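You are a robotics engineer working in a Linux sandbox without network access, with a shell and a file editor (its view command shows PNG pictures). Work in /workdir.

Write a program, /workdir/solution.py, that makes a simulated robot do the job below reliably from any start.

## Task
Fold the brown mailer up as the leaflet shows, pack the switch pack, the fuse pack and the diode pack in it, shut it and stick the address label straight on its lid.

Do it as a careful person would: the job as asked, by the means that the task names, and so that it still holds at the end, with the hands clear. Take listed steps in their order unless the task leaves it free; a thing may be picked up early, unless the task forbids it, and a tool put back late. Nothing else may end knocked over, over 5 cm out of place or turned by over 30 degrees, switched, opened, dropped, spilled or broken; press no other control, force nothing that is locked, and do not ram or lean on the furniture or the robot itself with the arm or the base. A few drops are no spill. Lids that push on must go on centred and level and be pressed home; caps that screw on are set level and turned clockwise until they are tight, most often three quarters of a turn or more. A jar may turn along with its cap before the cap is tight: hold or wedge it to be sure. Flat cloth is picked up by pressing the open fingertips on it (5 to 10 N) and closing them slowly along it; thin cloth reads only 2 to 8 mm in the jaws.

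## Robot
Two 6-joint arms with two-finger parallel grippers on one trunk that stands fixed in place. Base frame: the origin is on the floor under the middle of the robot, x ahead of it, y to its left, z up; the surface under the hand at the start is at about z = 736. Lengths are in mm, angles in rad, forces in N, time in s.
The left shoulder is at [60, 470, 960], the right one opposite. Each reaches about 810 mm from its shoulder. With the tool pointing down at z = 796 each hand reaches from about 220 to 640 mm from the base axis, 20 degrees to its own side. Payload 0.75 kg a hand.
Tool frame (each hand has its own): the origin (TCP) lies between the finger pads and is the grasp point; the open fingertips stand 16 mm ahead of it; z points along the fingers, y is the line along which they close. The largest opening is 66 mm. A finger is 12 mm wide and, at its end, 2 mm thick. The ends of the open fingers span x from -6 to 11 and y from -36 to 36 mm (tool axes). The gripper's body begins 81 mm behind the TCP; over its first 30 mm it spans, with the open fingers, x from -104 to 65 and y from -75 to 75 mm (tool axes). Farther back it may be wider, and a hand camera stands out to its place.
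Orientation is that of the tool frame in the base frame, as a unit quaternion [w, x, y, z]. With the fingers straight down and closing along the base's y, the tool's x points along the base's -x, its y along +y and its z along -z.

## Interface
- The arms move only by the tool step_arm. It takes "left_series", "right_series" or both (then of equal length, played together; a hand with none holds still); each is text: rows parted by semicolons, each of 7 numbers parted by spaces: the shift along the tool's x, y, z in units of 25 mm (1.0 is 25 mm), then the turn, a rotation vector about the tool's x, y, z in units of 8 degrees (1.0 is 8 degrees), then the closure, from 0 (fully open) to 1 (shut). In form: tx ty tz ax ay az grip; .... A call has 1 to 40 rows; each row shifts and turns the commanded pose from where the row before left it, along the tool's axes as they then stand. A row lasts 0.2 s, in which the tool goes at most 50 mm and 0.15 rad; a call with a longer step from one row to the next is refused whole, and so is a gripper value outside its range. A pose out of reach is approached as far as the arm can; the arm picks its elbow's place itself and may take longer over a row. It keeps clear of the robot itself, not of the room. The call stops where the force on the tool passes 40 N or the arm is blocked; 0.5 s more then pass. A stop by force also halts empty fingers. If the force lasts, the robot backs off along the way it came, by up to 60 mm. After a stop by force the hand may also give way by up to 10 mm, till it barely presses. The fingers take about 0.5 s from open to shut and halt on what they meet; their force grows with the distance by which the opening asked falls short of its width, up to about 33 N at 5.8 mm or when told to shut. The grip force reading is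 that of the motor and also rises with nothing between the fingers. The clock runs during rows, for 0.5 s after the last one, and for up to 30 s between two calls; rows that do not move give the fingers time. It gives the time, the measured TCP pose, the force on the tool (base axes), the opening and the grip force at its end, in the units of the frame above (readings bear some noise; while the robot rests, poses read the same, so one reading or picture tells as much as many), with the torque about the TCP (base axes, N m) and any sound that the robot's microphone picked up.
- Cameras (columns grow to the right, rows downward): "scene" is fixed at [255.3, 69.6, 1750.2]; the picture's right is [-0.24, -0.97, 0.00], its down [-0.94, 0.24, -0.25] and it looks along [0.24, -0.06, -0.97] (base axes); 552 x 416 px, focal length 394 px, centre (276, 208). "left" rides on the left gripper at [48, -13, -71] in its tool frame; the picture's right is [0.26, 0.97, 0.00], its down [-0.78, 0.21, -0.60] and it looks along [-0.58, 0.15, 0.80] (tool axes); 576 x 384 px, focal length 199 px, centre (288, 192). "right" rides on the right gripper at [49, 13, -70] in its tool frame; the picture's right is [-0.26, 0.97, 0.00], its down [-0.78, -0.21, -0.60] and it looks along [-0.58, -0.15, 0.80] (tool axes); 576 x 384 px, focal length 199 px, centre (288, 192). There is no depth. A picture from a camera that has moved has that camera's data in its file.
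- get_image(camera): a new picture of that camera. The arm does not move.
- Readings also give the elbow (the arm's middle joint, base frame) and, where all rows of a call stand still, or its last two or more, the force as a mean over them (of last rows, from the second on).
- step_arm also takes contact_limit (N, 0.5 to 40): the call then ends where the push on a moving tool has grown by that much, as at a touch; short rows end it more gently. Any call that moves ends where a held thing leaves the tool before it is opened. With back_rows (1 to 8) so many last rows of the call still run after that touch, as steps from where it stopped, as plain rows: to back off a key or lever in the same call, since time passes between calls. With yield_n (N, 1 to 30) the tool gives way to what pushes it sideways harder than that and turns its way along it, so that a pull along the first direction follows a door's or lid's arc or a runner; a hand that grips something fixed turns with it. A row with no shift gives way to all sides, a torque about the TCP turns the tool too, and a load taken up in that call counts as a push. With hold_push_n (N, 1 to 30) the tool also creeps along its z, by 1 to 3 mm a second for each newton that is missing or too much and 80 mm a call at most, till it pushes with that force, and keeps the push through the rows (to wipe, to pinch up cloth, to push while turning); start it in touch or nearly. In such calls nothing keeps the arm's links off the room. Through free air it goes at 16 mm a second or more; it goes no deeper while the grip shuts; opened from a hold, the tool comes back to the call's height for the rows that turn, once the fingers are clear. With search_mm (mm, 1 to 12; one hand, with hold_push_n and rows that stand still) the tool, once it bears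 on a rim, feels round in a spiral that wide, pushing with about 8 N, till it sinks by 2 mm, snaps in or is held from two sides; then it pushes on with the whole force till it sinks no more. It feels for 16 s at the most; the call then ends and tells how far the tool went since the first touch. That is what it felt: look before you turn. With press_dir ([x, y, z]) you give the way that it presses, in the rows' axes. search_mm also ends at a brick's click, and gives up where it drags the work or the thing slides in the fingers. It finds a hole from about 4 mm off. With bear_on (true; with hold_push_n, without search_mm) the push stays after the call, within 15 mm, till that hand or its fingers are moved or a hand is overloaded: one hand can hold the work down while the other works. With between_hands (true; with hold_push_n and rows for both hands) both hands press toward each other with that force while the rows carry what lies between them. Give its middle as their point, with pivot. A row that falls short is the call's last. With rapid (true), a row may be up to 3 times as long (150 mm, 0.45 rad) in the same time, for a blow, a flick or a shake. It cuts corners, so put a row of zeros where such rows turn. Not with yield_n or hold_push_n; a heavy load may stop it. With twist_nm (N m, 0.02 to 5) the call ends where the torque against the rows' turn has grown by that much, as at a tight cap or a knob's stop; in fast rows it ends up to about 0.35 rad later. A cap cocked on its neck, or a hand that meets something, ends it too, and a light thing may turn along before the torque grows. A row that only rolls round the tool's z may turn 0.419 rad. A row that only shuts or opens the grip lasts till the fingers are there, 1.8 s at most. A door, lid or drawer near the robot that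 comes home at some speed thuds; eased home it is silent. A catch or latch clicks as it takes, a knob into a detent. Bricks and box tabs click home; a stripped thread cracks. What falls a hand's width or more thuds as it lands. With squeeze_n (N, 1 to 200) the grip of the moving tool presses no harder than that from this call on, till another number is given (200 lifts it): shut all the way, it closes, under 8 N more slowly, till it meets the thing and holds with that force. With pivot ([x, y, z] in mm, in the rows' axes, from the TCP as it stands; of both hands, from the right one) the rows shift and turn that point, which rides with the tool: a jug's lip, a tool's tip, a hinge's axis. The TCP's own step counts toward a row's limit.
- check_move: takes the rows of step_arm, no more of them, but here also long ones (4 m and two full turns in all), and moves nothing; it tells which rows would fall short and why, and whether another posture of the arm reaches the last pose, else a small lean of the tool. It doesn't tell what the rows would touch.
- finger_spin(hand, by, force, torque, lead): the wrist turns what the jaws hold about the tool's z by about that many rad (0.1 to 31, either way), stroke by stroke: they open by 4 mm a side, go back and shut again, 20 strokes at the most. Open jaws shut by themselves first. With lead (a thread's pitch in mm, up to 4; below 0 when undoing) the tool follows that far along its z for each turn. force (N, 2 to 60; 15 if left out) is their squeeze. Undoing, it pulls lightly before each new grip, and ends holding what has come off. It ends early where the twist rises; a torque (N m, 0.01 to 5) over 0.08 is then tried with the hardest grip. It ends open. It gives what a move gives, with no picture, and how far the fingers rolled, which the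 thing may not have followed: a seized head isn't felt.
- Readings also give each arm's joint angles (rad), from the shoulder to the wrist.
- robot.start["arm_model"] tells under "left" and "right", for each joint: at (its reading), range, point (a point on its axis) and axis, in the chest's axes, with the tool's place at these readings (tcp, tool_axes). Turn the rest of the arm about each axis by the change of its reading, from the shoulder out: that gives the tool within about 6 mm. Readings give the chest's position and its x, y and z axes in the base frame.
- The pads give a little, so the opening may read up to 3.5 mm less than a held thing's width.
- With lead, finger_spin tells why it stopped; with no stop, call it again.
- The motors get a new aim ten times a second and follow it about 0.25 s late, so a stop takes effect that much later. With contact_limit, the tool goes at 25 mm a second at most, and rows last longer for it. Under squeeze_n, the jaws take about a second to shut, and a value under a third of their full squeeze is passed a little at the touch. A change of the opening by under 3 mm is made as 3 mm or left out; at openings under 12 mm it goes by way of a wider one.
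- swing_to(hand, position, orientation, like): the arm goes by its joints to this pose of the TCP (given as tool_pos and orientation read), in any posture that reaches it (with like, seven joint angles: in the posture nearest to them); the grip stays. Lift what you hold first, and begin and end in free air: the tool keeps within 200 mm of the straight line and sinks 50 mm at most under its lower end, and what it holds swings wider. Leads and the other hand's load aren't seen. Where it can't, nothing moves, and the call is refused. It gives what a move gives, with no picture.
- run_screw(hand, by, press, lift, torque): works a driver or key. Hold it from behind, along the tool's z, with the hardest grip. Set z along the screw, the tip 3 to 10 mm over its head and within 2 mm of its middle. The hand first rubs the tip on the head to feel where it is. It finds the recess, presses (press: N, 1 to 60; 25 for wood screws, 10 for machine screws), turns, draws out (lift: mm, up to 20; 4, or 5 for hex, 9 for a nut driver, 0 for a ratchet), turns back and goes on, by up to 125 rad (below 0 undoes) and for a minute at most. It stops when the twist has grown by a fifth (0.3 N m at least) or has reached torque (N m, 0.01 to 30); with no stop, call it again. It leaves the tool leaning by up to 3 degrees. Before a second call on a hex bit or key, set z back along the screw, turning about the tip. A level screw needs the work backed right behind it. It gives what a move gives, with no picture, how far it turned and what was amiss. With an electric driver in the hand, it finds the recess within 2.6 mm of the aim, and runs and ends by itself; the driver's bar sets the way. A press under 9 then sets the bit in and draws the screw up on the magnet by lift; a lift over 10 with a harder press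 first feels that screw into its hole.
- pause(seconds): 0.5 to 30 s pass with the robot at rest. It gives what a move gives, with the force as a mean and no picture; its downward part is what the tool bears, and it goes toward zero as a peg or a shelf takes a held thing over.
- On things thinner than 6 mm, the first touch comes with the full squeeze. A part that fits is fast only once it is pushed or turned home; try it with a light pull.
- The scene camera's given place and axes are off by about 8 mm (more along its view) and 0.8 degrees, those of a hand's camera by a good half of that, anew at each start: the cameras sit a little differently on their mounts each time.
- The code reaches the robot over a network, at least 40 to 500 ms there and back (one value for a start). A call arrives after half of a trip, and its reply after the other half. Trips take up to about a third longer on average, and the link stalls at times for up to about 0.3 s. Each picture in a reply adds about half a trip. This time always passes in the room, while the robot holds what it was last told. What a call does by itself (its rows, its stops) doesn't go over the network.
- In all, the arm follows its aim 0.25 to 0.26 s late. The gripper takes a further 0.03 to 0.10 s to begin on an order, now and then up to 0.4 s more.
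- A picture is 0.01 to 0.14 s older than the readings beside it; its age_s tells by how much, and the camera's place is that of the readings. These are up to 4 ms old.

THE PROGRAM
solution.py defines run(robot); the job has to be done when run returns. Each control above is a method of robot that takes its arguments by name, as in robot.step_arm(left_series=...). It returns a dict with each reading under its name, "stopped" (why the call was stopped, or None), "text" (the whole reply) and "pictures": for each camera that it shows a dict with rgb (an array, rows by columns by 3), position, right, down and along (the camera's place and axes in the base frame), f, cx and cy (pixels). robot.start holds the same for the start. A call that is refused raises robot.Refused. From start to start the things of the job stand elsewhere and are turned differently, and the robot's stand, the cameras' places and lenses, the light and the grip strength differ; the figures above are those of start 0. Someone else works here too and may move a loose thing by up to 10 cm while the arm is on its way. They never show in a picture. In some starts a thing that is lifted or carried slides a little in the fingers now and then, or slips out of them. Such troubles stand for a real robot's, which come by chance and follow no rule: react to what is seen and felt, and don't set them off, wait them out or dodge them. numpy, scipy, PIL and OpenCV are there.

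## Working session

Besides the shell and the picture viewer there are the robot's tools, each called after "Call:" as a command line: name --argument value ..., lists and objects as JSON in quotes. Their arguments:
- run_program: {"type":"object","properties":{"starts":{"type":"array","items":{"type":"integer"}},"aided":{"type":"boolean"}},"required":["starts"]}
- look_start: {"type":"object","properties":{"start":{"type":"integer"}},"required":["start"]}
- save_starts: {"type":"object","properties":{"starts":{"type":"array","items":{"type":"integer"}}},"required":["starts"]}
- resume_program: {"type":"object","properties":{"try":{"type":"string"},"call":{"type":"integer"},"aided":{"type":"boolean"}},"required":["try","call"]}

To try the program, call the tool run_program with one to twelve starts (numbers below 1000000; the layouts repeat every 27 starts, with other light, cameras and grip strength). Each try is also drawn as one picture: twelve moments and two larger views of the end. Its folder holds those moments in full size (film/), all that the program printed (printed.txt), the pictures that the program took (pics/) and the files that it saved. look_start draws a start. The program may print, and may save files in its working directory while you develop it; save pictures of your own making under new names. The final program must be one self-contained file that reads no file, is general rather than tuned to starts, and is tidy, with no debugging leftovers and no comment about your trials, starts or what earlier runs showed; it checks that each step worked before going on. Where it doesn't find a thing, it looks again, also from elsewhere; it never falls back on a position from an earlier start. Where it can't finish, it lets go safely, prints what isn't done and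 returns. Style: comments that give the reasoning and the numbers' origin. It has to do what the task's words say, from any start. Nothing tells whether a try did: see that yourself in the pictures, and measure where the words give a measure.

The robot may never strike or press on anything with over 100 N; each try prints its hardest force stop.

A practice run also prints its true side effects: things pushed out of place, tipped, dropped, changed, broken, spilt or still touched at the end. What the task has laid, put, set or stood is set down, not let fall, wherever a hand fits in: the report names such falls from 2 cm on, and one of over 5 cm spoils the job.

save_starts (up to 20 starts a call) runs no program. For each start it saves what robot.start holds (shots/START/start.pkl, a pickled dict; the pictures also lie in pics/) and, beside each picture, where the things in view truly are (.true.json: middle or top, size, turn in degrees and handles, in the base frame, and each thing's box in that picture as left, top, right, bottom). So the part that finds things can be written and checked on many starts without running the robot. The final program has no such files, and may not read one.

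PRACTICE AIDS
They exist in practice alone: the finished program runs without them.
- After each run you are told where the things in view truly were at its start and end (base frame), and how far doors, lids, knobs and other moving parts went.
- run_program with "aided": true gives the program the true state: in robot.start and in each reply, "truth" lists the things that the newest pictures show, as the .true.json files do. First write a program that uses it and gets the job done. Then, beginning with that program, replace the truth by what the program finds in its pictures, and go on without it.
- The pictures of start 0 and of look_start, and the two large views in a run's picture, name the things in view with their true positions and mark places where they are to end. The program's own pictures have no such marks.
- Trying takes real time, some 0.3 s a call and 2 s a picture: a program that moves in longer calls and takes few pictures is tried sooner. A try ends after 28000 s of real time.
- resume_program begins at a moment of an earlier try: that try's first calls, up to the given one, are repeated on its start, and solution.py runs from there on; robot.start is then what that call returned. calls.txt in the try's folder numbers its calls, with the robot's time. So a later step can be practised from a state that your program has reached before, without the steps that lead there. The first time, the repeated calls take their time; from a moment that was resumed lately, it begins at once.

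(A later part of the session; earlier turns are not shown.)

```bash
cd /workdir && sed -n 32,141p src/70_folding.py
```

```text
def lay_down(shape):
    return Task([rocking(shape, 'bottom', on_card((60, 110, 140), (0, -30)), {'bottom': 0}, 0)])


def fold_back_wall(shape):
    """The finger starts high on the lid and slides toward its hinge, so as not to break that one."""
    ways = all_ways(spots_on('lid', (85, 110, 135), (-58, -25, 25, 58)), np.arange(30, 151, 15), (15, 22, 30, 42),
                    UPPER_ROLLS, follows=(20, 36, 52, 68))
    ways = ways._replace(cost=(ways.spot[:, 1] - ways.spot[:, 1].min()) / 25)
    stroke = sweeping(shape, 'lid', ways, 'back wall', WALL_CREASE + 5, 20, 85, ['front wall'], slide_to=35, force=3)
    holder = pressing(shape, on_card([140], (-25, 0, 25)), [{'back wall': a} for a in (120, 145)], 3 * Y - 20 * Z, (32, 43, 54))
    return Task([stroke, holder], out_of_line(X, 90))


def holding_front(shape, side, places=(-28, -45, -62), slope=91, toward=0.0):
    """A pinch on the front wall, at one of these distances from its middle toward the side that is worked on."""
    spots = [(SIDES[side] * x, -94, MID) for x in places]
    return pinching(shape, 'front wall', spots, push=toward * SIDES[side] * X - 12 * Z, upright={'front wall': slope})


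EAR_CREASE = 146


def fold_back_ear(shape, side):
    """The wing stands over this ear, so the hand comes from the side and soon ducks in front of the wing.
    It pushes low down, where it hardly bends the wall."""
    name, sx = f'{side} back ear', SIDES[side]
    ways = all_ways([(118 * sx, 69, 0)], 90 - sx * np.array([60, 70, 80, 90]), (35, 40, 45, 50, 56), ALL_ROUND, follows=(15, 25, 35, 45))
    return Task([sweeping(shape, name, ways, name, EAR_CREASE, 10, 82, [name], haste=2.7, variants=[{'back wall': 92}]),
                 holding_front(shape, side)])


def fold_front_ear(shape, side):
    """This ear is open from above, so the flank of the fingers can push its top edge round."""
    name = f'{side} front ear'
    ways = all_ways([(114 * SIDES[side], -104.5, 0)], ALL_ROUND[::2], (66, 78), ALL_ROUND[::2])
    return Task([sweeping(shape.bent({'front wall': 91}), name, ways, name, EAR_CREASE, 6, 84, [name, f'{side} back ear'], heel=16),
                 holding_front(shape, side)])


def side_angles(side, *angles):
    return dict(zip(side_panels(side), angles))


def crease_top(shape, side):
    """Of the two creases at a side's top, the outer one has to be the softer, or the tab stays above its slot.
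    It is broken while the front ear still sticks out and keeps the outer wall flat."""
    _, top, inner = side_panels(side)
    return Task([scooping(shape, inner, SIDES[side] * np.array([20, 30]), top, 122, 50),
                 holding_front(shape, side, (20, 35, -20), 85, 2)], lift=TIPPING)


def holding_back(shape, side):
    """A pinch on the far wing, which keeps the back wall upright."""
    wing = f'{opposite(side)} wing'
    return pinching(shape, wing, spots_on(wing, 30, SIDES[side] * np.array([4, 14]), MID), push=-5 * Z,
                    upright={'back wall': 87, 'lid': shape.angles['lid'] + 2})


ROLL = (((0, 133, 0), 37, 9, 60), ((22, 117, 0), 36, 13, 46), ((45, 96, 0), 35, 15, 42), ((70, 76, 0), 38, 15, 46),
        ((90, 74, 0), 44, 15, 50), ((90, 82, 0), 62, 17, 50), ((90, 92, 14), 78, 22, 50), ((90, 92, 38), 90, 31, 45),
        ((90, 92, 58), 90, 43, 34), ((90, 85, 80), 90, 48, 23), ((90, 90, 90), 88, 48, 10))


def roll_side(shape, side):
    """The ears fit under a side's top only while the walls are upright, and the back wall sinks under the lid's weight.
    So the first side is only set up at first, and rolled in when the other hand is free to hold that wall."""
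    flat, first = shape.angles[f'{side} outer wall'] < 22, not shape.locked(opposite(side))
    stages = ROLL[1:] if not flat else ROLL[:5] + ROLL[3:1:-1] if first else ROLL
    holder = holding_back(shape, side) if first and not flat else holding_front(shape, side, (-20, -35, -50), 86, 2)
    return Task([rolling(holder.keys[2].shape, side_panels(side), range(-28, 29, 4), stages), holder], lift=TIPPING * flat)


def press_side(shape, side):
    """Ears on walls that lean outward prop a side's top up, so that its tabs stay short of home."""
    return Task([bearing_down(shape, f'{side} inner wall', 22)])


def fold_wing(shape, side):
    """A wing goes into the box only if it stands square, and for that it has to be doubled right over."""
    name = f'{side} wing'
    ways = astride(name, spots_on(name, 40, [SIDES[side] * -12]), SIDES[side] * np.arange(0, 51, 10), [40], finger=1)
    # Until the finger pushes along the lid, that gives way, and the box tips a little; 20 degrees stand for both.
    goals = {name: shape.angles[name] + 14, 'lid': 20}, {name: 100, 'lid': 14}, {name: 160, 'lid': shape.angles['lid']}
    return Task([doubling(shape, name, ways, goals, 3.0), holding_front(shape, side, (20, -28, -55), 89)])


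def crease_tuck(shape):
    """The tuck flap is only started, so that it keeps its spring and holds the lid shut."""
    return Task([pinching(shape, 'tuck', spots_on('tuck', 36, (-30, 0, 30), MID), ({'tuck': 100}, {'tuck': 55}), 2)])


def shut_lid(shape):
    """Bent square, the tuck flap would come down on the front wall; it clears that from 107 degrees on."""
    lid, tuck = shape.angles['lid'], shape.angles['tuck']
    stages = [(lid, angle) for angle in np.linspace(tuck, 120, 5)] + [(angle, 120) for angle in np.linspace(lid, 64, 6)[1:]]
    # The other hand holds the box down by a side's top.  It comes from outside, and its tip
    # must not overhang the inner wall, along which a wing comes down at 74 from the middle.
    tops = [(sx * 81.5, y, 66.5) for sx in BOTH for y in (-36, -15, 10)]
    holder = pressing(shape, tops, [{'lid': a} for a in (30, 60, 80, 90)], -14 * Z, (32, 43, 54))
    spots, axes = holder.ways.spot, holder.ways.axes
    overhang = 79 - abs(spots[:, 0]) + np.ptp(TIP_X) * abs(axes[:, 0, 0])
    holder.ways.cost[:] += 0.3 * np.maximum(overhang, 0) ** 2
    return Task([shutting(shape, stages), holder.keeping((axes[:, 0, 2] * spots[:, 0] < -35) & (overhang < 3.5))])


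def press_lid(shape):
    return Task([rocking(shape, 'lid', spots_on('lid', 85, (-30, 0, 30)), {'lid': 91, 'tuck': 89}, 20)])
```

```bash
cd /workdir && sed -n '/^def carried_by/,$p' src/20_mailer.py; sed -n '/^def read_mailer/,$p' src/45_shape.py; sed -n '/^def drag_spots/,/^def /p' src/5*.py
```

```text
def carried_by(name):
    """The panel and all that hang on it."""
    return [name] + [n for child in NAMES if PANELS[child].parent == name for n in carried_by(child)]


def edge_samples(spacing=4.0):
    """Points along every panel's outline: their panel, place and outward normal."""
    rows = []
    for index, panel in enumerate(PANELS.values()):
        for a, b in zip(panel.outline, np.roll(panel.outline, -1, 0)):
            count = int(norm(b - a) / spacing)
            along = unit(b - a)
            rows += [[index, *(a + (b - a) * (k + 1) / (count + 1)), MID, along[1], -along[0], 0]
                     for k in range(count)]
    rows = np.array(rows)
    return rows[:, 0].astype(int), rows[:, 1:4], rows[:, 4:]


def panel_chart(scale=2, reach=280):
    """A function that tells which panel a point of the flat blank is on (-1: none)."""
    chart = np.zeros((2 * reach * scale,) * 2, np.uint8)
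    for index, panel in enumerate(PANELS.values()):
        cv2.fillPoly(chart, [np.rint((panel.outline + reach) * scale).astype(np.int32)], index + 1)

    def lookup(points):
        cell = np.clip(np.rint((points[..., :2] + reach) * scale), 0, len(chart) - 1).astype(int)
        return chart[cell[..., 1], cell[..., 0]].astype(int) - 1
    return lookup


def hull_sides(outline):
    """The outward normals of a convex hull's sides, and a point on each."""
    hull = cv2.convexHull(outline.astype(np.float32))[:, 0]
    hull = np.c_[hull, np.zeros(len(hull))]
    return unit(np.cross(np.roll(hull, -1, 0) - hull, Z)), hull


EDGE_PANEL, EDGE_POINT, EDGE_NORMAL = edge_samples()
panel_at = panel_chart()
# The hinge that an edge lies on (-1: none).  It bears the name of the later of its two panels.
EDGE_HINGE = np.array([max(own, beyond) if beyond >= 0 else -1
                       for own, beyond in zip(EDGE_PANEL, panel_at(EDGE_POINT + 0.8 * EDGE_NORMAL))])
PANEL_SIDES = {name: hull_sides(panel.outline) for name, panel in PANELS.items()}


class Mailer:
    """Where the mailer lies and how far each of its hinges is bent."""

    def __init__(self, pose=np.eye(4), angles=None):
        self.pose = pose
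        self.angles = {**dict.fromkeys(NAMES, 0.0), **(angles or {})}
        self.frame = {None: pose}
        for name, panel in PANELS.items():
            self.frame[name] = self.frame[panel.parent] @ turn(hinge_axis(name), self.angles[name], panel.hinge)
        self.frames = np.array([self.frame[name] for name in NAMES])

    def at(self, pose):
        return Mailer(pose, self.angles)

    def bent(self, angles):
        return Mailer(self.pose, {**self.angles, **dict(angles)})

    def slope(self, name):
        """The sum of the hinges' angles from the bottom out to this panel."""
        return self.angles[name] + self.slope(PANELS[name].parent) if name else 0.0

    def locked(self, side):
        """Whether this side's wall is rolled in all the way."""
        return self.slope(f'{side} inner wall') > 255

    @property
    def shut(self):
        return self.slope('lid') > 176

    def corners(self, name):
        outline = PANELS[name].outline
        return apply(self.frame[name], np.c_[outline, np.full(len(outline), MID)])

    def cast(self, eye, points):
        """For rays from the eye through the points: the first panel hit (-1: none)
        and how far behind the point that is."""
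        back = inverse(self.frames)
        start = apply(back, eye)[:, None]
        ray = (points - eye) @ self.frames[:, :3, :3]
        share = (MID - start[..., 2]) / np.where(abs(ray[..., 2]) < 1e-9, 1e-9, ray[..., 2])
        hit = panel_at(start + share[..., None] * ray) == np.arange(len(NAMES))[:, None]
        share = np.where(hit & (share > 0), share, np.inf)
        first = share.min(0)
        return np.where(first < np.inf, share.argmin(0), -1), (first - 1) * norm(points - eye)

    def distance(self, points, names=NAMES):
        """From each point to the nearest of these panels; it comes out a little short off their corners."""
        flat = np.ascontiguousarray(points.reshape(-1, 3).T, np.float32)
        nearest = np.full(flat.shape[1], np.inf, np.float32)
        for name in names:
            normals, corners = PANEL_SIDES[name]
            normals = rotate(self.frame[name], np.vstack([Z, normals]))
            offsets = dot(normals, apply(self.frame[name], np.vstack([MID * Z, corners])))
            beyond = np.float32(normals) @ flat - np.float32(offsets)[:, None]
            nearest = np.minimum(nearest, np.maximum(abs(beyond[0]) - MID, 0) ** 2 + beyond[1:].max(0, initial=0) ** 2)
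        return np.sqrt(nearest).reshape(points.shape[:-1])
def read_mailer(views, guesses, worked=(), others=(), doubt=0):
    """Where the mailer is and what shape it has, starting from each guess.  Also gives its likeness.
    The first view is the scene camera's.  The views are left with the poses that fit best."""
    cameras = [view.pose for view in views]

    def fitted(mailer):
        for view, camera in zip(views, cameras):
            view.pose = camera
        return fit_mailer(views, mailer, creased(mailer, [*worked, *others]))

    def best(mailers):
        return fitted(max(map(fitted, mailers), key=partial(likeness, views)))

    def located(mailer):
        # The silhouette can mislead where an arm hides much of it, so the old place is tried as well.
        _, found = search(views[0], mailer, 130, yaw_of(mailer.pose) + np.arange(-45, 46, 3))
        return best(fit_mailer([copy.copy(views[0])], start, (), (5, 3, 2)) for start in (mailer, found))

    mailer = best(read_hinges(views, located(guess), worked) for guess in guesses)
    mailer = fitted(read_hinges(views, mailer, worked, others, doubt))
    return mailer, likeness(views, mailer)
def drag_spots(shape):
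    """Where fingertips can press the mailer to drag it: on small panels that lie flat on the table, or on the
    shut box.  Also gives how far apart two of them have to be to turn it, and a spot near its centre of mass."""
    if shape.shut:
        return rectangle_corners((130, 72), BOX_HEIGHT), 140.0, BOX_HEIGHT * Z
    spots = [shape.corners(name).mean(0) * LEVEL + CARD * Z for name in NAMES
             if shape.corners(name)[:, 2].max() < 6 and name.endswith(('ear', 'wing', 'er wall'))]
    return np.reshape(spots, (-1, 3)), 240.0, np.array([0, 80 if shape.angles['bottom'] > 5 else 25, CARD])


def hold_strain(room, arms, shape, stations):
```

```bash
cd /workdir/dev && cat > small.py <<'E'
import sys,glob; sys.path[:0]=['/workdir']
from lib import *; from lp import entries
from collections import defaultdict
D=defaultdict(set)
for d in sum([sorted(glob.glob(f'/workdir/runs/{a}*')) for a in sys.argv[1:]],[]):
    E=entries(d.split('/')[-1])
    for n,e in E.items():
        if e['call']=='step_arm' and E.get(n-1,e)['call']=='get_image' and e['mailer']:
            A=e['mailer'][1]; T=dict(e['true'][1],bottom=e['true'][0]['tilt'])
            raised={c for k,a in A.items() if abs(a)>8 for c in carried_by(k)}
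            for k in NAMES:
                if k not in raised and abs(A[k])>1.5: D[k].add((round(A[k]),round(T.get(k,99)),d[-2:]))
for k,v in D.items(): print(k,len(v),*[f'{a}:{b}' for a,b,_ in sorted(v)][:40])
E
python3 small.py 106 107
```

```text
left outer wall 19 -2:0 -2:0 -2:0 -2:1 -2:1 -2:1 2:0 2:0 2:0 2:1 5:0 5:0 5:0 5:0 5:1 5:1 5:1 8:0 8:1
bottom 3 2:0 2:17 2:18
right outer wall 13 -2:1 -2:1 2:0 2:0 2:1 2:1 2:1 2:1 2:1 2:4 4:4 5:5 5:14
front wall 2 -2:0 3:0
back wall 2 3:0 6:0
lid 2 -5:0 -2:0
left wall top 1 -2:0
```

```bash
cd /workdir && python3 - <<'E'
exec(open('dev/ed.py').read())
sub('60','''        return self.mailer.at(np.eye(4))
''','''        """The mailer in its own frame.  Slight bends spring back, so what seems to lie almost flat does lie flat."""
        angles = self.mailer.angles
        return Mailer(angles={raised: angles[raised] for name in NAMES if abs(angles[name]) > 9 for raised in carried_by(name)})
''')
sub('55','''key(shape, 3.5, push=-4 * Z, speed=12, wait=0.2),
                key(shape, 0, push=press / 4 - 3 * Z, speed=8), key(shape, -2, push=press - 2 * Z, speed=4, wait=0.4)]''','''key(shape, 3.5, push=-7 * Z, speed=12, wait=0.2),
                key(shape, 0, push=press / 2 - 6 * Z, speed=8), key(shape, -2, push=press - 5 * Z, speed=4, wait=0.4)]''')
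sub('dev/x_one.py','b.recover()','')
E
echo "ROWS=0; PICS=0; COUNT=1" > dev/opts.py; N=2 ./go.sh x_one 107_start41/state_149 107_start41/state_186; grep -n "raising(" src/*.py | cut -c1-80; cd dev; python3 tr4.py 107_start41 160 172;  python3 tr4.py 107_start44 138 150 | tail -6
```

```text
150 265s engage R@[25,-114,1] az-78 el0 r90 f74 L@[15,90,3] az90 el43 r225 f0
162 301s FOLD 149 tip blank up @150 > 
src/55_strokes.py:153:def raising(shape, name, along, goal, lift, shove, then=()
src/70_folding.py:20:    return Task([raising(shape, 'front wall', (-68, -48, -2
162 M-2,2,2/1/0 l 17,88,7 e0,1,0 f-1,2,14 w0 r 26,-93,52 e2,0,2 f-6,0,3 w63
163 M-2,2,2/1/0 l 17,88,7 e0,1,0 f-2,3,14 w0 r 21,-87,19 e1,0,2 f4,0,5 w63
164 M-2,2,2/1/0 l 17,88,7 e0,1,0 f-2,3,14 w0 r 20,-88,17 e-1,0,0 f-5,0,3 w63
165 M-2,2,2/1/0 l 17,88,7 e0,1,0 f-1,3,14 w0 r 18,-88,11 e-2,-1,1 f-11,-3,9 w63
166 M-2,2,2/1/0 l 17,88,7 e0,1,0 f-2,3,13 w0 r 18,-87,12 e-2,0,0 f-7,-1,-2 w63
167 M-1,4,2/1/0 l 17,88,7 e0,1,0 f-1,2,14 w0 r 22,-89,60 e-3,-26,-71 f2,0,3 w63
168 M-1,4,2/1/0 l 17,88,7 e0,1,0 f-2,3,14 w0 r 23,-56,118 e-2,7,-13 f-1,1,-7 w63
169 M-1,4,2/1/0 l 17,88,7 e0,1,0 f-1,3,14 w0 r 26,-64,132 e1,-1,1 f-1,0,-7 w63
170 M-1,4,2/1/0 l 19,103,48 e2,0,3 f8,-16,-9 w0 r 26,-65,133 e1,-2,2 f-1,1,-8 w63
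171 M-1,4,2/1/0 l 18,103,48 e1,0,3 f9,-16,-7 w0 r -18,1,182 e-1,1,0 f12,3,-2 w63
172 M-1,4,2/1/0 l -23,130,127 e-1,2,2 f9,-15,-6 w66 r -18,1,182 e-1,1,0 f12,3,-2 w63
140 M3,15,35/1/40 l 8,86,6 e-4,-1,0 f5,-2,14 w0 r 22,-53,118 e-3,10,-13 f-3,0,-5 w66 B39 tip40
141 M3,15,35/1/39 l 8,86,6 e-4,-1,0 f3,-2,15 w0 r 26,-62,133 e0,1,2 f-4,1,-7 w66
142 M3,14,34/1/38 l 9,99,46 e1,-2,2 f9,-18,-9 w0 r 26,-62,133 e0,1,2 f-2,2,-7 w66
143 M3,14,34/1/38 l 10,99,46 e1,-2,2 f8,-15,-8 w0 r -4,-1,216 e0,-1,0 f-13,-4,-1 w66
144 M3,14,34/1/38 l 12,114,171 e1,-1,1 f0,-2,-6 w66 r -4,-1,216 e0,-1,0 f-12,-3,-1 w66
148 M3,10,34/-0/38 r -30,-93,122 e-2,1,1 f2,-1,4 w32
```

Call:
resume_program --try "107_start41" --call 149 --aided true

```text
start 41: the program crashed; ended at 303 s after 23 calls; force stops 0; side effects: none; picture: runs/127_start41/film.png
truly, at the start (base frame, mm): brown mailer middle [387.0, -164.0, 741.0], turned -79.0 degrees; switch pack middle [279.0, 143.0, 747.0], turned -58.0 degrees; brown mailer inside top [391.0, -163.0, 742.0], turned -79.0 degrees; fuse pack middle [407.0, 116.0, 747.0], turned 159.0 degrees; diode pack middle [368.0, 183.0, 747.0], turned 15.0 degrees; address label middle [511.0, 141.0, 815.0], turned -103.0 degrees; brown mailer front wall middle [306.0, -179.0, 741.0], turned to 0.0 degrees (shut 90.0, open 0.0); brown mailer left front ear middle [288.0, -78.0, 741.0], turned to -0.0 degrees (shut 90.0, open 0.0); brown mailer left outer wall middle [366.0, -51.0, 741.0], turned to -0.0 degrees (shut 90.0, open 0.0); brown mailer left wall top middle [359.0, -16.0, 741.0], turned to -0.0 degrees (shut 90.0, open 0.0); brown mailer back wall middle [469.0, -148.0, 741.0], turned to -0.0 degrees (shut 90.0, open 0.0);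 brown mailer right front ear middle [326.0, -280.0, 741.0], turned to -0.0 degrees (shut 90.0, open 0.0); brown mailer left back ear middle [448.0, -48.0, 741.0], turned to 0.0 degrees (shut 90.0, open 0.0); brown mailer left inner wall middle [353.0, 17.0, 741.0], turned to -0.0 degrees (shut 90.0, open 0.0); brown mailer right outer wall middle [408.0, -277.0, 741.0], turned to -0.0 degrees (shut 90.0, open 0.0); label feeder middle [570.0, 127.0, 777.0], turned -103.0 degrees
truly, at the end (base frame, mm): brown mailer middle [414.0, -196.0, 741.0], turned 11.0 degrees; switch pack middle [253.0, 214.0, 747.0], turned -11.0 degrees; brown mailer inside top [413.0, -192.0, 743.0], turned 11.0 degrees; fuse pack middle [454.0, 244.0, 747.0], turned 138.0 degrees; diode pack middle [556.0, 251.0, 747.0], turned 59.0 degrees; address label middle [511.0, 141.0, 815.0], turned -103.0 degrees; brown mailer lid middle [383.0, -34.0, 741.0], turned to 0.1 degrees (shut 90.0, open 0.0); brown mailer back wall middle [398.0, -114.0, 741.0], turned to 0.2 degrees (shut 90.0, open 0.0); brown mailer tuck flap middle [368.0, 42.0, 741.0], turned to 0.0 degrees (shut 90.0, open 0.0); brown mailer left lid wing middle [289.0, -52.0, 741.0], turned to 0.0 degrees (shut 90.0, open 0.0); brown mailer right lid wing middle [476.0, -16.0, 741.0], turned to 0.1 degrees (shut 90.0, open 0.0); brown mailer left back ear middle [298.0, -135.0, 741.0], turned to 0.0 degrees (shut 90.0, open 0.0); brown mailer right back ear middle [499.0, -96.0, 741.0], turned to 0.1 degrees (shut 90.0, open 0.0); brown mailer left outer wall middle [301.0, -217.0, 741.0], turned to 0.0 degrees (shut 90.0, open 0.0); brown mailer right outer wall middle [527.0, -174.0, 741.0], turned to 0.0 degrees (shut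 90.0, open 0.0); brown mailer front wall middle [429.0, -277.0, 741.0], turned to -0.5 degrees (shut 90.0, open 0.0)
truly, parts that move: brown mailer front wall turns from 90 (shut) to 0 (open) degrees: 0 at the start, -0.5 to 0 on the way, -0.5 at the end; brown mailer left front ear turns from 90 (shut) to 0 (open) degrees: -0 at the start, -0 to -0 on the way, 0 at the end; brown mailer left outer wall turns from 90 (shut) to 0 (open) degrees: -0 at the start, -0 to -0 on the way, 0 at the end; brown mailer left wall top turns from 90 (shut) to 0 (open) degrees: -0 at the start, -0 to -0 on the way, -0 at the end; brown mailer back wall turns from 90 (shut) to 0 (open) degrees: -0 at the start, -0 to 0.2 on the way, 0.2 at the end; brown mailer right front ear turns from 90 (shut) to 0 (open) degrees: -0 at the start, -0 to -0 on the way, 0 at the end; brown mailer left back ear turns from 90 (shut) to 0 (open) degrees: 0 at the start, 0 to 0 on the way, 0 at the end; brown mailer left inner wall turns from 90 (shut) to 0 (open) degrees: -0 at the start, -0 to -0 on the way, -0 at the end
test
```

```bash
cd /workdir/dev && grep FOLD ../runs/127*/log.txt | cut -c1-200; python3 tr4.py 127_start41 160 215 | head -9
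```

```text
172 303s FOLD 149 tip blank up @153 > 
160 M-2,2,2/1/0 l 15,87,7 e-2,0,0 f0,5,14 w0 r 27,-93,53 e2,0,2 f6,1,-3 w63
161 M-2,2,2/1/0 l 15,87,7 e-2,0,0 f-1,4,15 w0 r 21,-88,18 e0,0,1 f4,0,4 w63
162 M-2,2,2/1/0 l 15,87,7 e-2,0,0 f0,4,14 w0 r 19,-88,11 e-1,-2,1 f-7,-2,7 w63
163 M-2,2,2/1/0 l 15,87,7 e-2,0,0 f0,5,15 w0 r 19,-88,11 e-1,-2,0 f-8,-2,3 w63
164 M1,5,2/2/0 l 15,87,7 e-2,0,0 f1,4,12 w0 r 21,-89,61 e-4,-26,-69 f3,1,3 w63
165 M1,5,2/2/0 l 15,86,7 e-2,-1,0 f4,-2,11 w0 r 23,-56,118 e-2,7,-12 f-1,1,-7 w63
166 M1,5,2/2/0 l 15,86,7 e-2,-1,0 f4,-2,11 w0 r 26,-63,133 e1,0,2 f-2,1,-7 w63
167 M1,5,2/2/0 l 15,100,48 e0,-1,2 f8,-16,-8 w0 r 26,-63,133 e1,0,2 f-1,1,-7 w63
168 M1,5,2/2/0 l 15,101,48 e0,0,2 f8,-16,-8 w0 r -35,-13,214 e-3,0,0 f-5,0,2 w63
```

```bash
cd /workdir && python3 - <<'E'
exec(open('dev/ed.py').read())
sub('55','''        keys = [backed_off(near, 20, 15), near, key(shape, 3.5, push=-7 * Z, speed=12, wait=0.2),
                key(shape, 0, push=press / 2 - 6 * Z, speed=8), key(shape, -2, push=press - 5 * Z, speed=4, wait=0.4)]''','''        # The finger rubs on the table at first, so it takes a harder push to bring it up against the card.
        keys = [backed_off(near, 20, 15), near, key(shape, 3.5, push=-5 * Z, speed=12, wait=0.2),
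                key(shape, -2, push=1.7 * press - 4 * Z, speed=5, wait=0.6), key(shape, -2.5, push=press - Z, speed=1)]''')
E
N=1 ./go.sh x_one
```

```text
162 302s FOLD 149 tip blank up @150 > 
```

Call:
resume_program --try "107_start41" --call 149 --aided true

```text
start 41: the program crashed; ended at 304 s after 23 calls; force stops 0; side effects: none; picture: runs/128_start41/film.png
truly, at the start (base frame, mm): brown mailer middle [387.0, -164.0, 741.0], turned -79.0 degrees; switch pack middle [279.0, 143.0, 747.0], turned -58.0 degrees; brown mailer inside top [391.0, -163.0, 742.0], turned -79.0 degrees; fuse pack middle [407.0, 116.0, 747.0], turned 159.0 degrees; diode pack middle [368.0, 183.0, 747.0], turned 15.0 degrees; address label middle [511.0, 141.0, 815.0], turned -103.0 degrees; brown mailer front wall middle [306.0, -179.0, 741.0], turned to 0.0 degrees (shut 90.0, open 0.0); brown mailer left front ear middle [288.0, -78.0, 741.0], turned to -0.0 degrees (shut 90.0, open 0.0); brown mailer left outer wall middle [366.0, -51.0, 741.0], turned to -0.0 degrees (shut 90.0, open 0.0); brown mailer left wall top middle [359.0, -16.0, 741.0], turned to -0.0 degrees (shut 90.0, open 0.0); brown mailer back wall middle [469.0, -148.0, 741.0], turned to -0.0 degrees (shut 90.0, open 0.0); brown mailer right front ear middle [326.0, -280.0, 741.0], turned to -0.0 degrees (shut 90.0, open 0.0); brown mailer left back ear middle [448.0, -48.0, 741.0], turned to 0.0 degrees (shut 90.0, open 0.0); brown mailer left inner wall middle [353.0, 17.0, 741.0], turned to -0.0 degrees (shut 90.0, open 0.0); brown mailer right outer wall middle [408.0, -277.0, 741.0], turned to -0.0 degrees (shut 90.0, open 0.0); label feeder middle [570.0, 127.0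, 777.0], turned -103.0 degrees
truly, at the end (base frame, mm): brown mailer middle [409.0, -177.0, 741.0], turned 11.0 degrees; switch pack middle [253.0, 214.0, 747.0], turned -11.0 degrees; brown mailer inside top [408.0, -174.0, 743.0], turned 11.0 degrees; fuse pack middle [454.0, 244.0, 747.0], turned 138.0 degrees; diode pack middle [556.0, 251.0, 747.0], turned 59.0 degrees; address label middle [511.0, 141.0, 815.0], turned -103.0 degrees; brown mailer lid middle [377.0, -16.0, 741.0], turned to 0.0 degrees (shut 90.0, open 0.0); brown mailer back wall middle [393.0, -96.0, 741.0], turned to 0.0 degrees (shut 90.0, open 0.0); brown mailer left lid wing middle [284.0, -35.0, 741.0], turned to 0.1 degrees (shut 90.0, open 0.0); brown mailer right lid wing middle [470.0, 2.0, 741.0], turned to 0.1 degrees (shut 90.0, open 0.0); brown mailer tuck flap middle [362.0, 60.0, 741.0], turned to 0.0 degrees (shut 90.0, open 0.0); brown mailer left back ear middle [292.0, -118.0, 741.0], turned to 0.1 degrees (shut 90.0, open 0.0); brown mailer right back ear middle [494.0, -77.0, 741.0], turned to 0.1 degrees (shut 90.0, open 0.0); brown mailer left outer wall middle [296.0, -200.0, 741.0], turned to 0.0 degrees (shut 90.0, open 0.0); brown mailer right outer wall middle [522.0, -155.0, 741.0], turned to 0.0 degrees (shut 90.0, open 0.0); brown mailer front wall middle [425.0, -259.0, 741.0], turned to 0.0 degrees (shut 90.0, open 0.0)
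truly, parts that move: brown mailer front wall turns from 90 (shut) to 0 (open) degrees: 0 at the start, 0 to 0 on the way, 0 at the end; brown mailer left front ear turns from 90 (shut) to 0 (open) degrees: -0 at the start, -0 to -0 on the way, 0 at the end; brown mailer left outer wall turns from 90 (shut) to 0 (open) degrees: -0 at the start, -0 to -0 on the way, 0 at the end; brown mailer left wall top turns from 90 (shut) to 0 (open) degrees: -0 at the start, -0 to -0 on the way, -0 at the end; brown mailer back wall turns from 90 (shut) to 0 (open) degrees: -0 at the start, -0 to -0 on the way, 0 at the end; brown mailer right front ear turns from 90 (shut) to 0 (open) degrees: -0 at the start, -0 to -0 on the way, 0 at the end; brown mailer left back ear turns from 90 (shut) to 0 (open) degrees: 0 at the start, 0 to 0.1 on the way, 0.1 at the end; brown mailer left inner wall turns from 90 (shut) to 0 (open) degrees: -0 at the start, -0 to -0 on the way, -0 at the end
test
```

```bash
cd /workdir/dev && grep FOLD ../runs/128*/log.txt | cut -c1-200; python3 tr4.py 128_start41 160 215 | head -7
```

```text
172 303s FOLD 149 tip blank up @153 > 
160 M-2,2,2/1/0 l 16,87,7 e-1,0,0 f4,-4,10 w0 r 27,-93,53 e2,0,2 f5,1,-4 w63
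161 M-2,2,2/1/0 l 16,87,7 e-1,0,0 f3,-4,12 w0 r 21,-88,18 e0,0,1 f5,0,4 w63
162 M-2,2,2/1/0 l 16,87,7 e-1,0,0 f4,-3,10 w0 r 20,-88,11 e-1,-1,1 f-10,-3,7 w63
163 M-2,2,2/1/0 l 16,87,7 e-1,0,0 f3,-3,10 w0 r 20,-87,12 e0,-1,1 f-10,-2,0 w63
164 M-1,24,2/2/0 l 14,87,7 e-3,-1,0 f3,-3,10 w0 r 21,-73,97 e-4,-9,-34 f3,1,5 w63
165 M-1,24,2/2/0 l 14,87,7 e-3,-1,0 f4,-2,10 w0 r 20,-12,138 e-6,51,7 f2,0,4 w63
166 M-1,24,2/2/0 l 14,87,7 e-3,-1,0 f3,-3,11 w0 r 27,-64,133 e1,-1,2 f-1,0,-7 w63
```

```bash
cd /workdir && cp /tmp/src_120/55_strokes.py src/ && cat > dev/x_tip.py <<'E'
exec(open('/workdir/dev/opts.py').read())
def trial(b,V,hold,x,az,f):
    shape=b.shape; name='front wall'; outward, axis = PANELS[name].outward, hinge_axis(name)
    def keys_for(shape, ways):
        def key(bent, out, up=0.0, push=NO_PUSH, **more):
            frame = np.eye(4) if bent is shape else bent.frame[name]
            point = apply(frame, ways.spot) + out * outward + up * Z
            return Key(touching(turn(axis, ways.follow) @ ways.axes, ways.finger, OPEN, point, -Z), OPEN, bent, (name,), push=rotate(frame, push), **more)
        a,p1,c,p2,d,sh,sp=V; near = key(shape, 5, 6)
        return [backed_off(near, 20, 15), near, key(shape, 3.5, push=-a * Z, speed=12, wait=0.2), key(shape, 0, push=p1*Y - c * Z, speed=8), key(shape, -2, push=p2*Y - d * Z, speed=4, wait=0.4),
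                key(shape.bent({'bottom':11,'back wall':11,'front wall':3}), -4.7, push=sh*Y + 1.8 * Z, speed=sp), key(shape,15,35)]
    w=astride(name, spots_on(name, flap_length(name), [x], 0.6), [az], [f]); w=w._replace(cost=0*w.cost)
    t=Task([Stroke(shape,w,keys_for),pressing(shape,on_card((15,45),(90,)),[{'bottom':92,'back wall':92}],-hold*Z-4*Y,(43,56))],out_of_line(X,45))
    c,parts=cast_task(b.room,b.rig.arms,t,b.mailer.pose)
    if not parts: return 'none'
    b.approach(parts); W,H=parts; b.take_hold(H); b.look(W.arm); b.take_hold(W); keys=b.keys(W); found=W.arm.tool(W.arm.q)@inverse(keys[2].tool)
    c0=np.array(SPY.truth['brown mailer back wall']['centre']); fz=H.arm.reading('wrist_force')[2]
    b.rig.move(b.path(W,[k._replace(tool=found@k.tool) for k in keys[3:-1]])); A=SPY.angles(); b.rig.pause(3); A2=SPY.angles()
    r=f"{A['back wall']:.0f},{A['front wall']:.0f}>{A2['back wall']:.0f} d{norm(SPY.truth['brown mailer back wall']['centre']-c0):.0f} h{fz:.0f}"
    b.rig.move(b.path(W,keys[-1:])); b.lift_off(H.arm); return r
def main(robot):
    b=begin(robot,Job); R={}
    for i in range(REP):
        for v in VAR:
            try: R.setdefault(v,[]).append(trial(b,*v))
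            except Setback as e: R[v].append(str(e)[:20]); b.get_clear()
    for v in VAR: log('RES',v,*R[v],sep='|') if 0 else log('RES',v,' | '.join(R[v]))
E
cat > dev/opts.py <<'E'
REP=3; V0=(4,2.2,3,9,2,9,25); V2=(4,3,1,9,0,9,25); V3=(4,3,1,7,0,7,25)
VAR=[(V0,18,25,12,74),(V0,24,25,12,74),(V2,24,25,12,74),(V3,24,25,12,74),(V0,24,48,12,74),(V0,24,25,12,66),(V0,24,25,0,74)]
E
N=8 ./go.sh x_tip
```

```text
401 718s RES ((4, 2.2, 3, 9, 2, 9, 25), 18, 25, 12, 74) 0,0>0 d0 h0 | 0,0>0 d0 h0 | 0,0>0 d0 h0
401 718s RES ((4, 2.2, 3, 9, 2, 9, 25), 24, 25, 12, 74) 0,0>0 d0 h0 | 0,0>0 d0 h0 | 0,0>0 d0 h0
401 718s RES ((4, 3, 1, 9, 0, 9, 25), 24, 25, 12, 74) 0,0>0 d0 h0 | 0,0>0 d0 h0 | 0,0>0 d0 h0
401 718s RES ((4, 3, 1, 7, 0, 7, 25), 24, 25, 12, 74) 0,0>0 d0 h0 | 0,0>0 d0 h0 | 0,0>0 d0 h0
401 718s RES ((4, 2.2, 3, 9, 2, 9, 25), 24, 48, 12, 74) 0,0>0 d0 h0 | 0,0>0 d0 h0 | 0,0>0 d0 h0
401 718s RES ((4, 2.2, 3, 9, 2, 9, 25), 24, 25, 12, 66) 0,0>0 d0 h0 | 0,0>0 d0 h0 | 0,0>0 d0 h0
401 718s RES ((4, 2.2, 3, 9, 2, 9, 25), 24, 25, 0, 74) 0,0>0 d0 h0 | 0,0>0 d0 h0 | 0,0>0 d0 h0
```

Call:
resume_program --try "107_start41" --call 149 --aided true

```text
start 41: the program crashed; ended at 818 s after 422 calls; force stops 0; side effects: none; picture: runs/129_start41/film.png
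truly, at the start (base frame, mm): brown mailer middle [387.0, -164.0, 741.0], turned -79.0 degrees; switch pack middle [279.0, 143.0, 747.0], turned -58.0 degrees; brown mailer inside top [391.0, -163.0, 742.0], turned -79.0 degrees; fuse pack middle [407.0, 116.0, 747.0], turned 159.0 degrees; diode pack middle [368.0, 183.0, 747.0], turned 15.0 degrees; address label middle [511.0, 141.0, 815.0], turned -103.0 degrees; brown mailer front wall middle [306.0, -179.0, 741.0], turned to 0.0 degrees (shut 90.0, open 0.0); brown mailer left front ear middle [288.0, -78.0, 741.0], turned to -0.0 degrees (shut 90.0, open 0.0); brown mailer left outer wall middle [366.0, -51.0, 741.0], turned to -0.0 degrees (shut 90.0, open 0.0); brown mailer left wall top middle [359.0, -16.0, 741.0], turned to -0.0 degrees (shut 90.0, open 0.0); brown mailer back wall middle [469.0, -148.0, 741.0], turned to -0.0 degrees (shut 90.0, open 0.0); brown mailer right front ear middle [326.0, -280.0, 741.0], turned to -0.0 degrees (shut 90.0, open 0.0); brown mailer left back ear middle [448.0, -48.0, 741.0], turned to 0.0 degrees (shut 90.0, open 0.0); brown mailer left inner wall middle [353.0, 17.0, 741.0], turned to -0.0 degrees (shut 90.0, open 0.0); brown mailer right outer wall middle [408.0, -277.0, 741.0], turned to -0.0 degrees (shut 90.0, open 0.0); label feeder middle [570.0, 127.0, 777.0], turned -103.0 degrees
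truly, at the end (base frame, mm): brown mailer middle [414.0, -191.0, 741.0], turned 13.0 degrees; switch pack middle [253.0, 214.0, 747.0], turned -11.0 degrees; brown mailer inside top [414.0, -187.0, 743.0], turned 13.0 degrees; fuse pack middle [454.0, 244.0, 747.0], turned 138.0 degrees; diode pack middle [556.0, 251.0, 747.0], turned 59.0 degrees; address label middle [511.0, 141.0, 815.0], turned -103.0 degrees; brown mailer front wall middle [434.0, -272.0, 741.0], turned to 0.2 degrees (shut 90.0, open 0.0); brown mailer back wall middle [395.0, -110.0, 741.0], turned to -0.0 degrees (shut 90.0, open 0.0); brown mailer lid middle [376.0, -31.0, 741.0], turned to 0.1 degrees (shut 90.0, open 0.0); brown mailer left front ear middle [334.0, -294.0, 741.0], turned to 0.1 degrees (shut 90.0, open 0.0); brown mailer left back ear middle [296.0, -136.0, 741.0], turned to 0.4 degrees (shut 90.0, open 0.0); brown mailer left lid wing middle [284.0, -54.0, 741.0], turned to 0.2 degrees (shut 90.0, open 0.0); brown mailer right front ear middle [533.0, -247.0, 741.0], turned to 0.0 degrees (shut 90.0, open 0.0); brown mailer right back ear middle [495.0, -88.0, 741.0], turned to 0.1 degrees (shut 90.0, open 0.0); brown mailer right lid wing middle [469.0, -9.0, 741.0], turned to 0.1 degrees (shut 90.0, open 0.0); brown mailer tuck flap middle [358.0, 44.0, 741.0], turned to 0.0 degrees (shut 90.0, open 0.0)
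truly, parts that move: brown mailer front wall turns from 90 (shut) to 0 (open) degrees: 0 at the start, -0.3 to 8.5 on the way, 0.2 at the end; brown mailer left front ear turns from 90 (shut) to 0 (open) degrees: -0 at the start, -0 to 0.2 on the way, 0.1 at the end; brown mailer left outer wall turns from 90 (shut) to 0 (open) degrees: -0 at the start, -0 to 1.8 on the way, 0.2 at the end; brown mailer left wall top turns from 90 (shut) to 0 (open) degrees: -0 at the start, -0.1 to -0 on the way, -0.1 at the end; brown mailer back wall turns from 90 (shut) to 0 (open) degrees: -0 at the start, -0 to 9.9 on the way, -0 at the end; brown mailer right front ear turns from 90 (shut) to 0 (open) degrees: -0 at the start, -0 to 0.2 on the way, 0 at the end; brown mailer left back ear turns from 90 (shut) to 0 (open) degrees: 0 at the start, 0 to 0.4 on the way, 0.4 at the end; brown mailer left inner wall turns from 90 (shut) to 0 (open) degrees: -0 at the start, -0 to -0 on the way, -0 at the end
test
```

```bash
cd /workdir/dev && grep "RES\|Error\|STOP" ../runs/129*/log.txt | cut -c10-200; sed -n '/^def astride/,/^def /p' ../src/55_strokes.py
```

```text
RES ((4, 2.2, 3, 9, 2, 9, 25), 18, 25, 12, 74) 10,7>10 d2 h12 | 9,8>9 d0 h11 | 9,8>9 d0 h16
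RES ((4, 2.2, 3, 9, 2, 9, 25), 24, 25, 12, 74) 10,8>10 d1 h24 | 9,8>9 d0 h22 | 9,7>9 d0 h23
RES ((4, 3, 1, 9, 0, 9, 25), 24, 25, 12, 74) 9,8>10 d1 h21 | 9,8>9 d0 h26 | -0,-0>-0 d0 h26
RES ((4, 3, 1, 7, 0, 7, 25), 24, 25, 12, 74) 10,6>10 d0 h22 | 0,-0>0 d0 h23 | 9,6>9 d0 h21
RES ((4, 2.2, 3, 9, 2, 9, 25), 24, 48, 12, 74) 9,8>9 d1 h24 | 8,8>8 d0 h22 | 9,7>9 d1 h24
RES ((4, 2.2, 3, 9, 2, 9, 25), 24, 25, 12, 66) 9,8>9 d0 h23 | 0,-0>0 d0 h23 | 9,8>9 d1 h23
RES ((4, 2.2, 3, 9, 2, 9, 25), 24, 25, 0, 74) 9,8>9 d1 h21 | 9,8>9 d0 h23 | 8,8>8 d0 h24
def astride(name, spots, skews, pitches=(0,), finger=-1):
    """Ways in which the hand points at a flat panel's hinge from outside, with a finger toward each face.
    The upper (1) or the lower (-1) finger does the work.  follow is how far the hand is pitched up about the hinge."""
    outward = PANELS[name].outward
    ways = all_ways(spots, heading(outward) + np.array(skews), [0], (90, 270), follows=pitches)
    return ways._replace(finger=finger * np.sign(ways.axes[:, 2, 1]), cost=3 + 3 * ways.axes[:, :3, 2] @ outward)


def on_the_way(shape, goals, step=18.0):
```

```bash
cd /workdir && python3 - <<'E'
exec(open('dev/ed.py').read())
sub('70','[last], -18 * Z - 4 * Y','[last], -23 * Z - 4 * Y')
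E
echo "ROWS=0; PICS=0; COUNT=1" > dev/opts.py; N=1 ./go.sh x_one
```

```text
162 301s FOLD 149 tip blank up @150 > 
```

Call:
resume_program --try "107_start41" --call 149 --aided true

```text
start 41: the program crashed; ended at 303 s after 23 calls; force stops 0; side effects: none; picture: runs/130_start41/film.png
truly, at the start (base frame, mm): brown mailer middle [387.0, -164.0, 741.0], turned -79.0 degrees; switch pack middle [279.0, 143.0, 747.0], turned -58.0 degrees; brown mailer inside top [391.0, -163.0, 742.0], turned -79.0 degrees; fuse pack middle [407.0, 116.0, 747.0], turned 159.0 degrees; diode pack middle [368.0, 183.0, 747.0], turned 15.0 degrees; address label middle [511.0, 141.0, 815.0], turned -103.0 degrees; brown mailer front wall middle [306.0, -179.0, 741.0], turned to 0.0 degrees (shut 90.0, open 0.0); brown mailer left front ear middle [288.0, -78.0, 741.0], turned to -0.0 degrees (shut 90.0, open 0.0); brown mailer left outer wall middle [366.0, -51.0, 741.0], turned to -0.0 degrees (shut 90.0, open 0.0); brown mailer left wall top middle [359.0, -16.0, 741.0], turned to -0.0 degrees (shut 90.0, open 0.0); brown mailer back wall middle [469.0, -148.0, 741.0], turned to -0.0 degrees (shut 90.0, open 0.0); brown mailer right front ear middle [326.0, -280.0, 741.0], turned to -0.0 degrees (shut 90.0, open 0.0); brown mailer left back ear middle [448.0, -48.0, 741.0], turned to 0.0 degrees (shut 90.0, open 0.0); brown mailer left inner wall middle [353.0, 17.0, 741.0], turned to -0.0 degrees (shut 90.0, open 0.0); brown mailer right outer wall middle [408.0, -277.0, 741.0], turned to -0.0 degrees (shut 90.0, open 0.0); label feeder middle [570.0, 127.0, 777.0], turned -103.0 degrees
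truly, at the end (base frame, mm): brown mailer middle [411.0, -187.0, 774.0], turned 10.0 degrees; switch pack middle [253.0, 214.0, 747.0], turned -11.0 degrees; brown mailer inside top [411.0, -183.0, 772.0], turned 10.0 degrees; fuse pack middle [454.0, 244.0, 747.0], turned 138.0 degrees; diode pack middle [556.0, 251.0, 747.0], turned 59.0 degrees; address label middle [511.0, 141.0, 815.0], turned -103.0 degrees; brown mailer lid middle [384.0, -36.0, 741.0], turned to 0.4 degrees (shut 90.0, open 0.0); brown mailer back wall middle [398.0, -116.0, 741.0], turned to 38.2 degrees (shut 90.0, open 0.0); brown mailer tuck flap middle [370.0, 40.0, 741.0], turned to 0.0 degrees (shut 90.0, open 0.0); brown mailer left lid wing middle [290.0, -53.0, 741.0], turned to 0.1 degrees (shut 90.0, open 0.0); brown mailer front wall middle [423.0, -250.0, 826.0], turned to 1.4 degrees (shut 90.0, open 0.0); brown mailer right lid wing middle [477.0, -19.0, 741.0], turned to 0.1 degrees (shut 90.0, open 0.0); brown mailer left front ear middle [322.0, -267.0, 825.0], turned to 0.0 degrees (shut 90.0, open 0.0); brown mailer left back ear middle [298.0, -136.0, 741.0], turned to 0.0 degrees (shut 90.0, open 0.0); brown mailer right back ear middle [500.0, -99.0, 741.0], turned to 0.1 degrees (shut 90.0, open 0.0); brown mailer right front ear middle [523.0, -231.0, 825.0], turned to 0.0 degrees (shut 90.0, open 0.0)
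truly, parts that move: brown mailer front wall turns from 90 (shut) to 0 (open) degrees: 0 at the start, -0.1 to 1.4 on the way, 1.4 at the end; brown mailer left front ear turns from 90 (shut) to 0 (open) degrees: -0 at the start, -0 to -0 on the way, 0 at the end; brown mailer left outer wall turns from 90 (shut) to 0 (open) degrees: -0 at the start, -0 to -0 on the way, -0 at the end; brown mailer left wall top turns from 90 (shut) to 0 (open) degrees: -0 at the start, -0 to -0 on the way, -0 at the end; brown mailer back wall turns from 90 (shut) to 0 (open) degrees: -0 at the start, -0 to 40.4 on the way, 38.2 at the end; brown mailer right front ear turns from 90 (shut) to 0 (open) degrees: -0 at the start, -0 to -0 on the way, 0 at the end; brown mailer left back ear turns from 90 (shut) to 0 (open) degrees: 0 at the start, 0 to 0 on the way, 0 at the end; brown mailer left inner wall turns from 90 (shut) to 0 (open) degrees: -0 at the start, -0 to -0 on the way, -0 at the end
test
```

```bash
cd /workdir/dev && grep FOLD ../runs/130*/log.txt | cut -c1-200; python3 tr4.py 130_start41 160 215 | head -7
```

```text
172 303s FOLD 149 tip blank up @153 > B38 tip39
160 M-2,2,2/1/0 l 17,88,7 e0,0,0 f-1,4,19 w0 r 27,-93,53 e2,0,2 f-6,0,-3 w63
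161 M-2,2,2/1/0 l 17,88,7 e0,0,0 f-1,5,19 w0 r 21,-87,18 e0,1,1 f3,0,4 w63
162 M-2,2,2/1/0 l 17,88,7 e0,0,0 f-1,5,19 w0 r 19,-88,11 e-2,-1,0 f-16,-3,7 w63
163 M-2,2,2/1/0 l 17,88,7 e0,0,0 f1,4,18 w0 r 19,-88,11 e-2,-1,0 f-1,-2,3 w64
164 M-1,4,6/1/4 l 17,88,7 e0,0,0 f1,5,17 w0 r 22,-90,62 e-4,-26,-69 f2,1,3 w63 B4
165 M-1,16,36/1/41 l 17,88,7 e0,0,0 f1,4,19 w0 r 23,-56,119 e-3,7,-11 f0,1,-8 w63 B40 tip41
166 M-1,15,36/1/40 l 17,88,7 e0,0,0 f0,4,19 w0 r 27,-63,133 e1,0,2 f-1,1,-8 w63
```

```bash
cd /workdir/dev && cat > tip1.py <<'E'
import sys,glob,re; sys.path[:0]=['/workdir']
from lib import *; from lp import entries
for d in sum([sorted(glob.glob(f'/workdir/runs/{a}*')) for a in sys.argv[1:]],[]):
    E=entries(d.split('/')[-1])
    for m in re.finditer(r'tip blank up.*@(\d+)',open(d+'/log.txt').read()):
        n=int(m[1]); o=[]; last=0
        for k in range(n,n+24):
            e=E.get(k)
            if e and e['call']=='step_arm':
                if e['time']-last>7 and last: o.append(f"B{e['true'][1]['back wall']:.0f}F{e['true'][1]['front wall']:.0f}")
                last=e['time']
        print(d[-2:],*o[:2],end=' | ')
E
python3 tip1.py 106 107
```

```text
30 B5F0 B39F1 | 32 B4F-1 B39F1 | 33 B3F7 B38F10 | 36 B1F16 B36F18 | 37 B4F-0 B39F1 | 38 B2F17 B36F19 | 42 B5F0 B40F1 | 46 B4F-0 B39F1 | 47 B5F-0 B40F1 | 48 B5F-0 B39F1 | 28 B4F-0 B39F1 | 29 B2F17 B36F19 | 30 B4F-0 B39F1 | 36 B4F2 B39F4 | 39 B4F0 B39F1 | 40 B6F1 B36F1 | 41 B0F0 B-0F-0 | 41 B0F0 B0F0 | 43 B0F14 B36F17 | 44 B4F-0 B39F1 | 45 B4F-0 B40F1 | 49 B4F-0 B39F1 | 50 B4F0 B38F1 | 
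```

```bash
cd /workdir && N=2 ./go.sh x_job 8 && cp -r src /tmp/src_131; cat j.sh k.sh
```

```text
399 1147s DELIVER 370 label pick376r seen[18, 2]/0 [-441,-186,76]/86/0 @390
400 1155s DONE 59s real
#!/bin/bash
# j.sh [run prefix]: terse job logs
cd /workdir/runs; p=${1:-$(ls | tail -1 | cut -c1-3)}; for d in $p*; do echo "== $d"; grep -v -e SAVED -e ' look ' -e ' engage ' -e ' drag ' -e ' tow ' -e fit_arms.22 $d/log.txt | sed 's/^[0-9]* [0-9]*s \(FOLD\|DELIVER\) //' | tail -${N:-60} | cut -c1-${W:-130}; done
#!/bin/bash
# k.sh run : only the steps that had setbacks
cd /workdir/runs; for d in $1*; do echo "== $d"; grep -v -e SAVED -e ' look ' -e ' engage ' -e ' drag ' -e ' tow ' -e fit_arms.22 $d/log.txt | grep -B1 -e SETBACK -e STOP -e GiveUp -e Error | grep -v '^--' | sed 's/^[0-9]* [0-9]*s \(FOLD\|DELIVER\) //; s/^[0-9]* [0-9]*s SETBACK/   !/' | head -${N:-12} | cut -c1-${W:-150}; done
```

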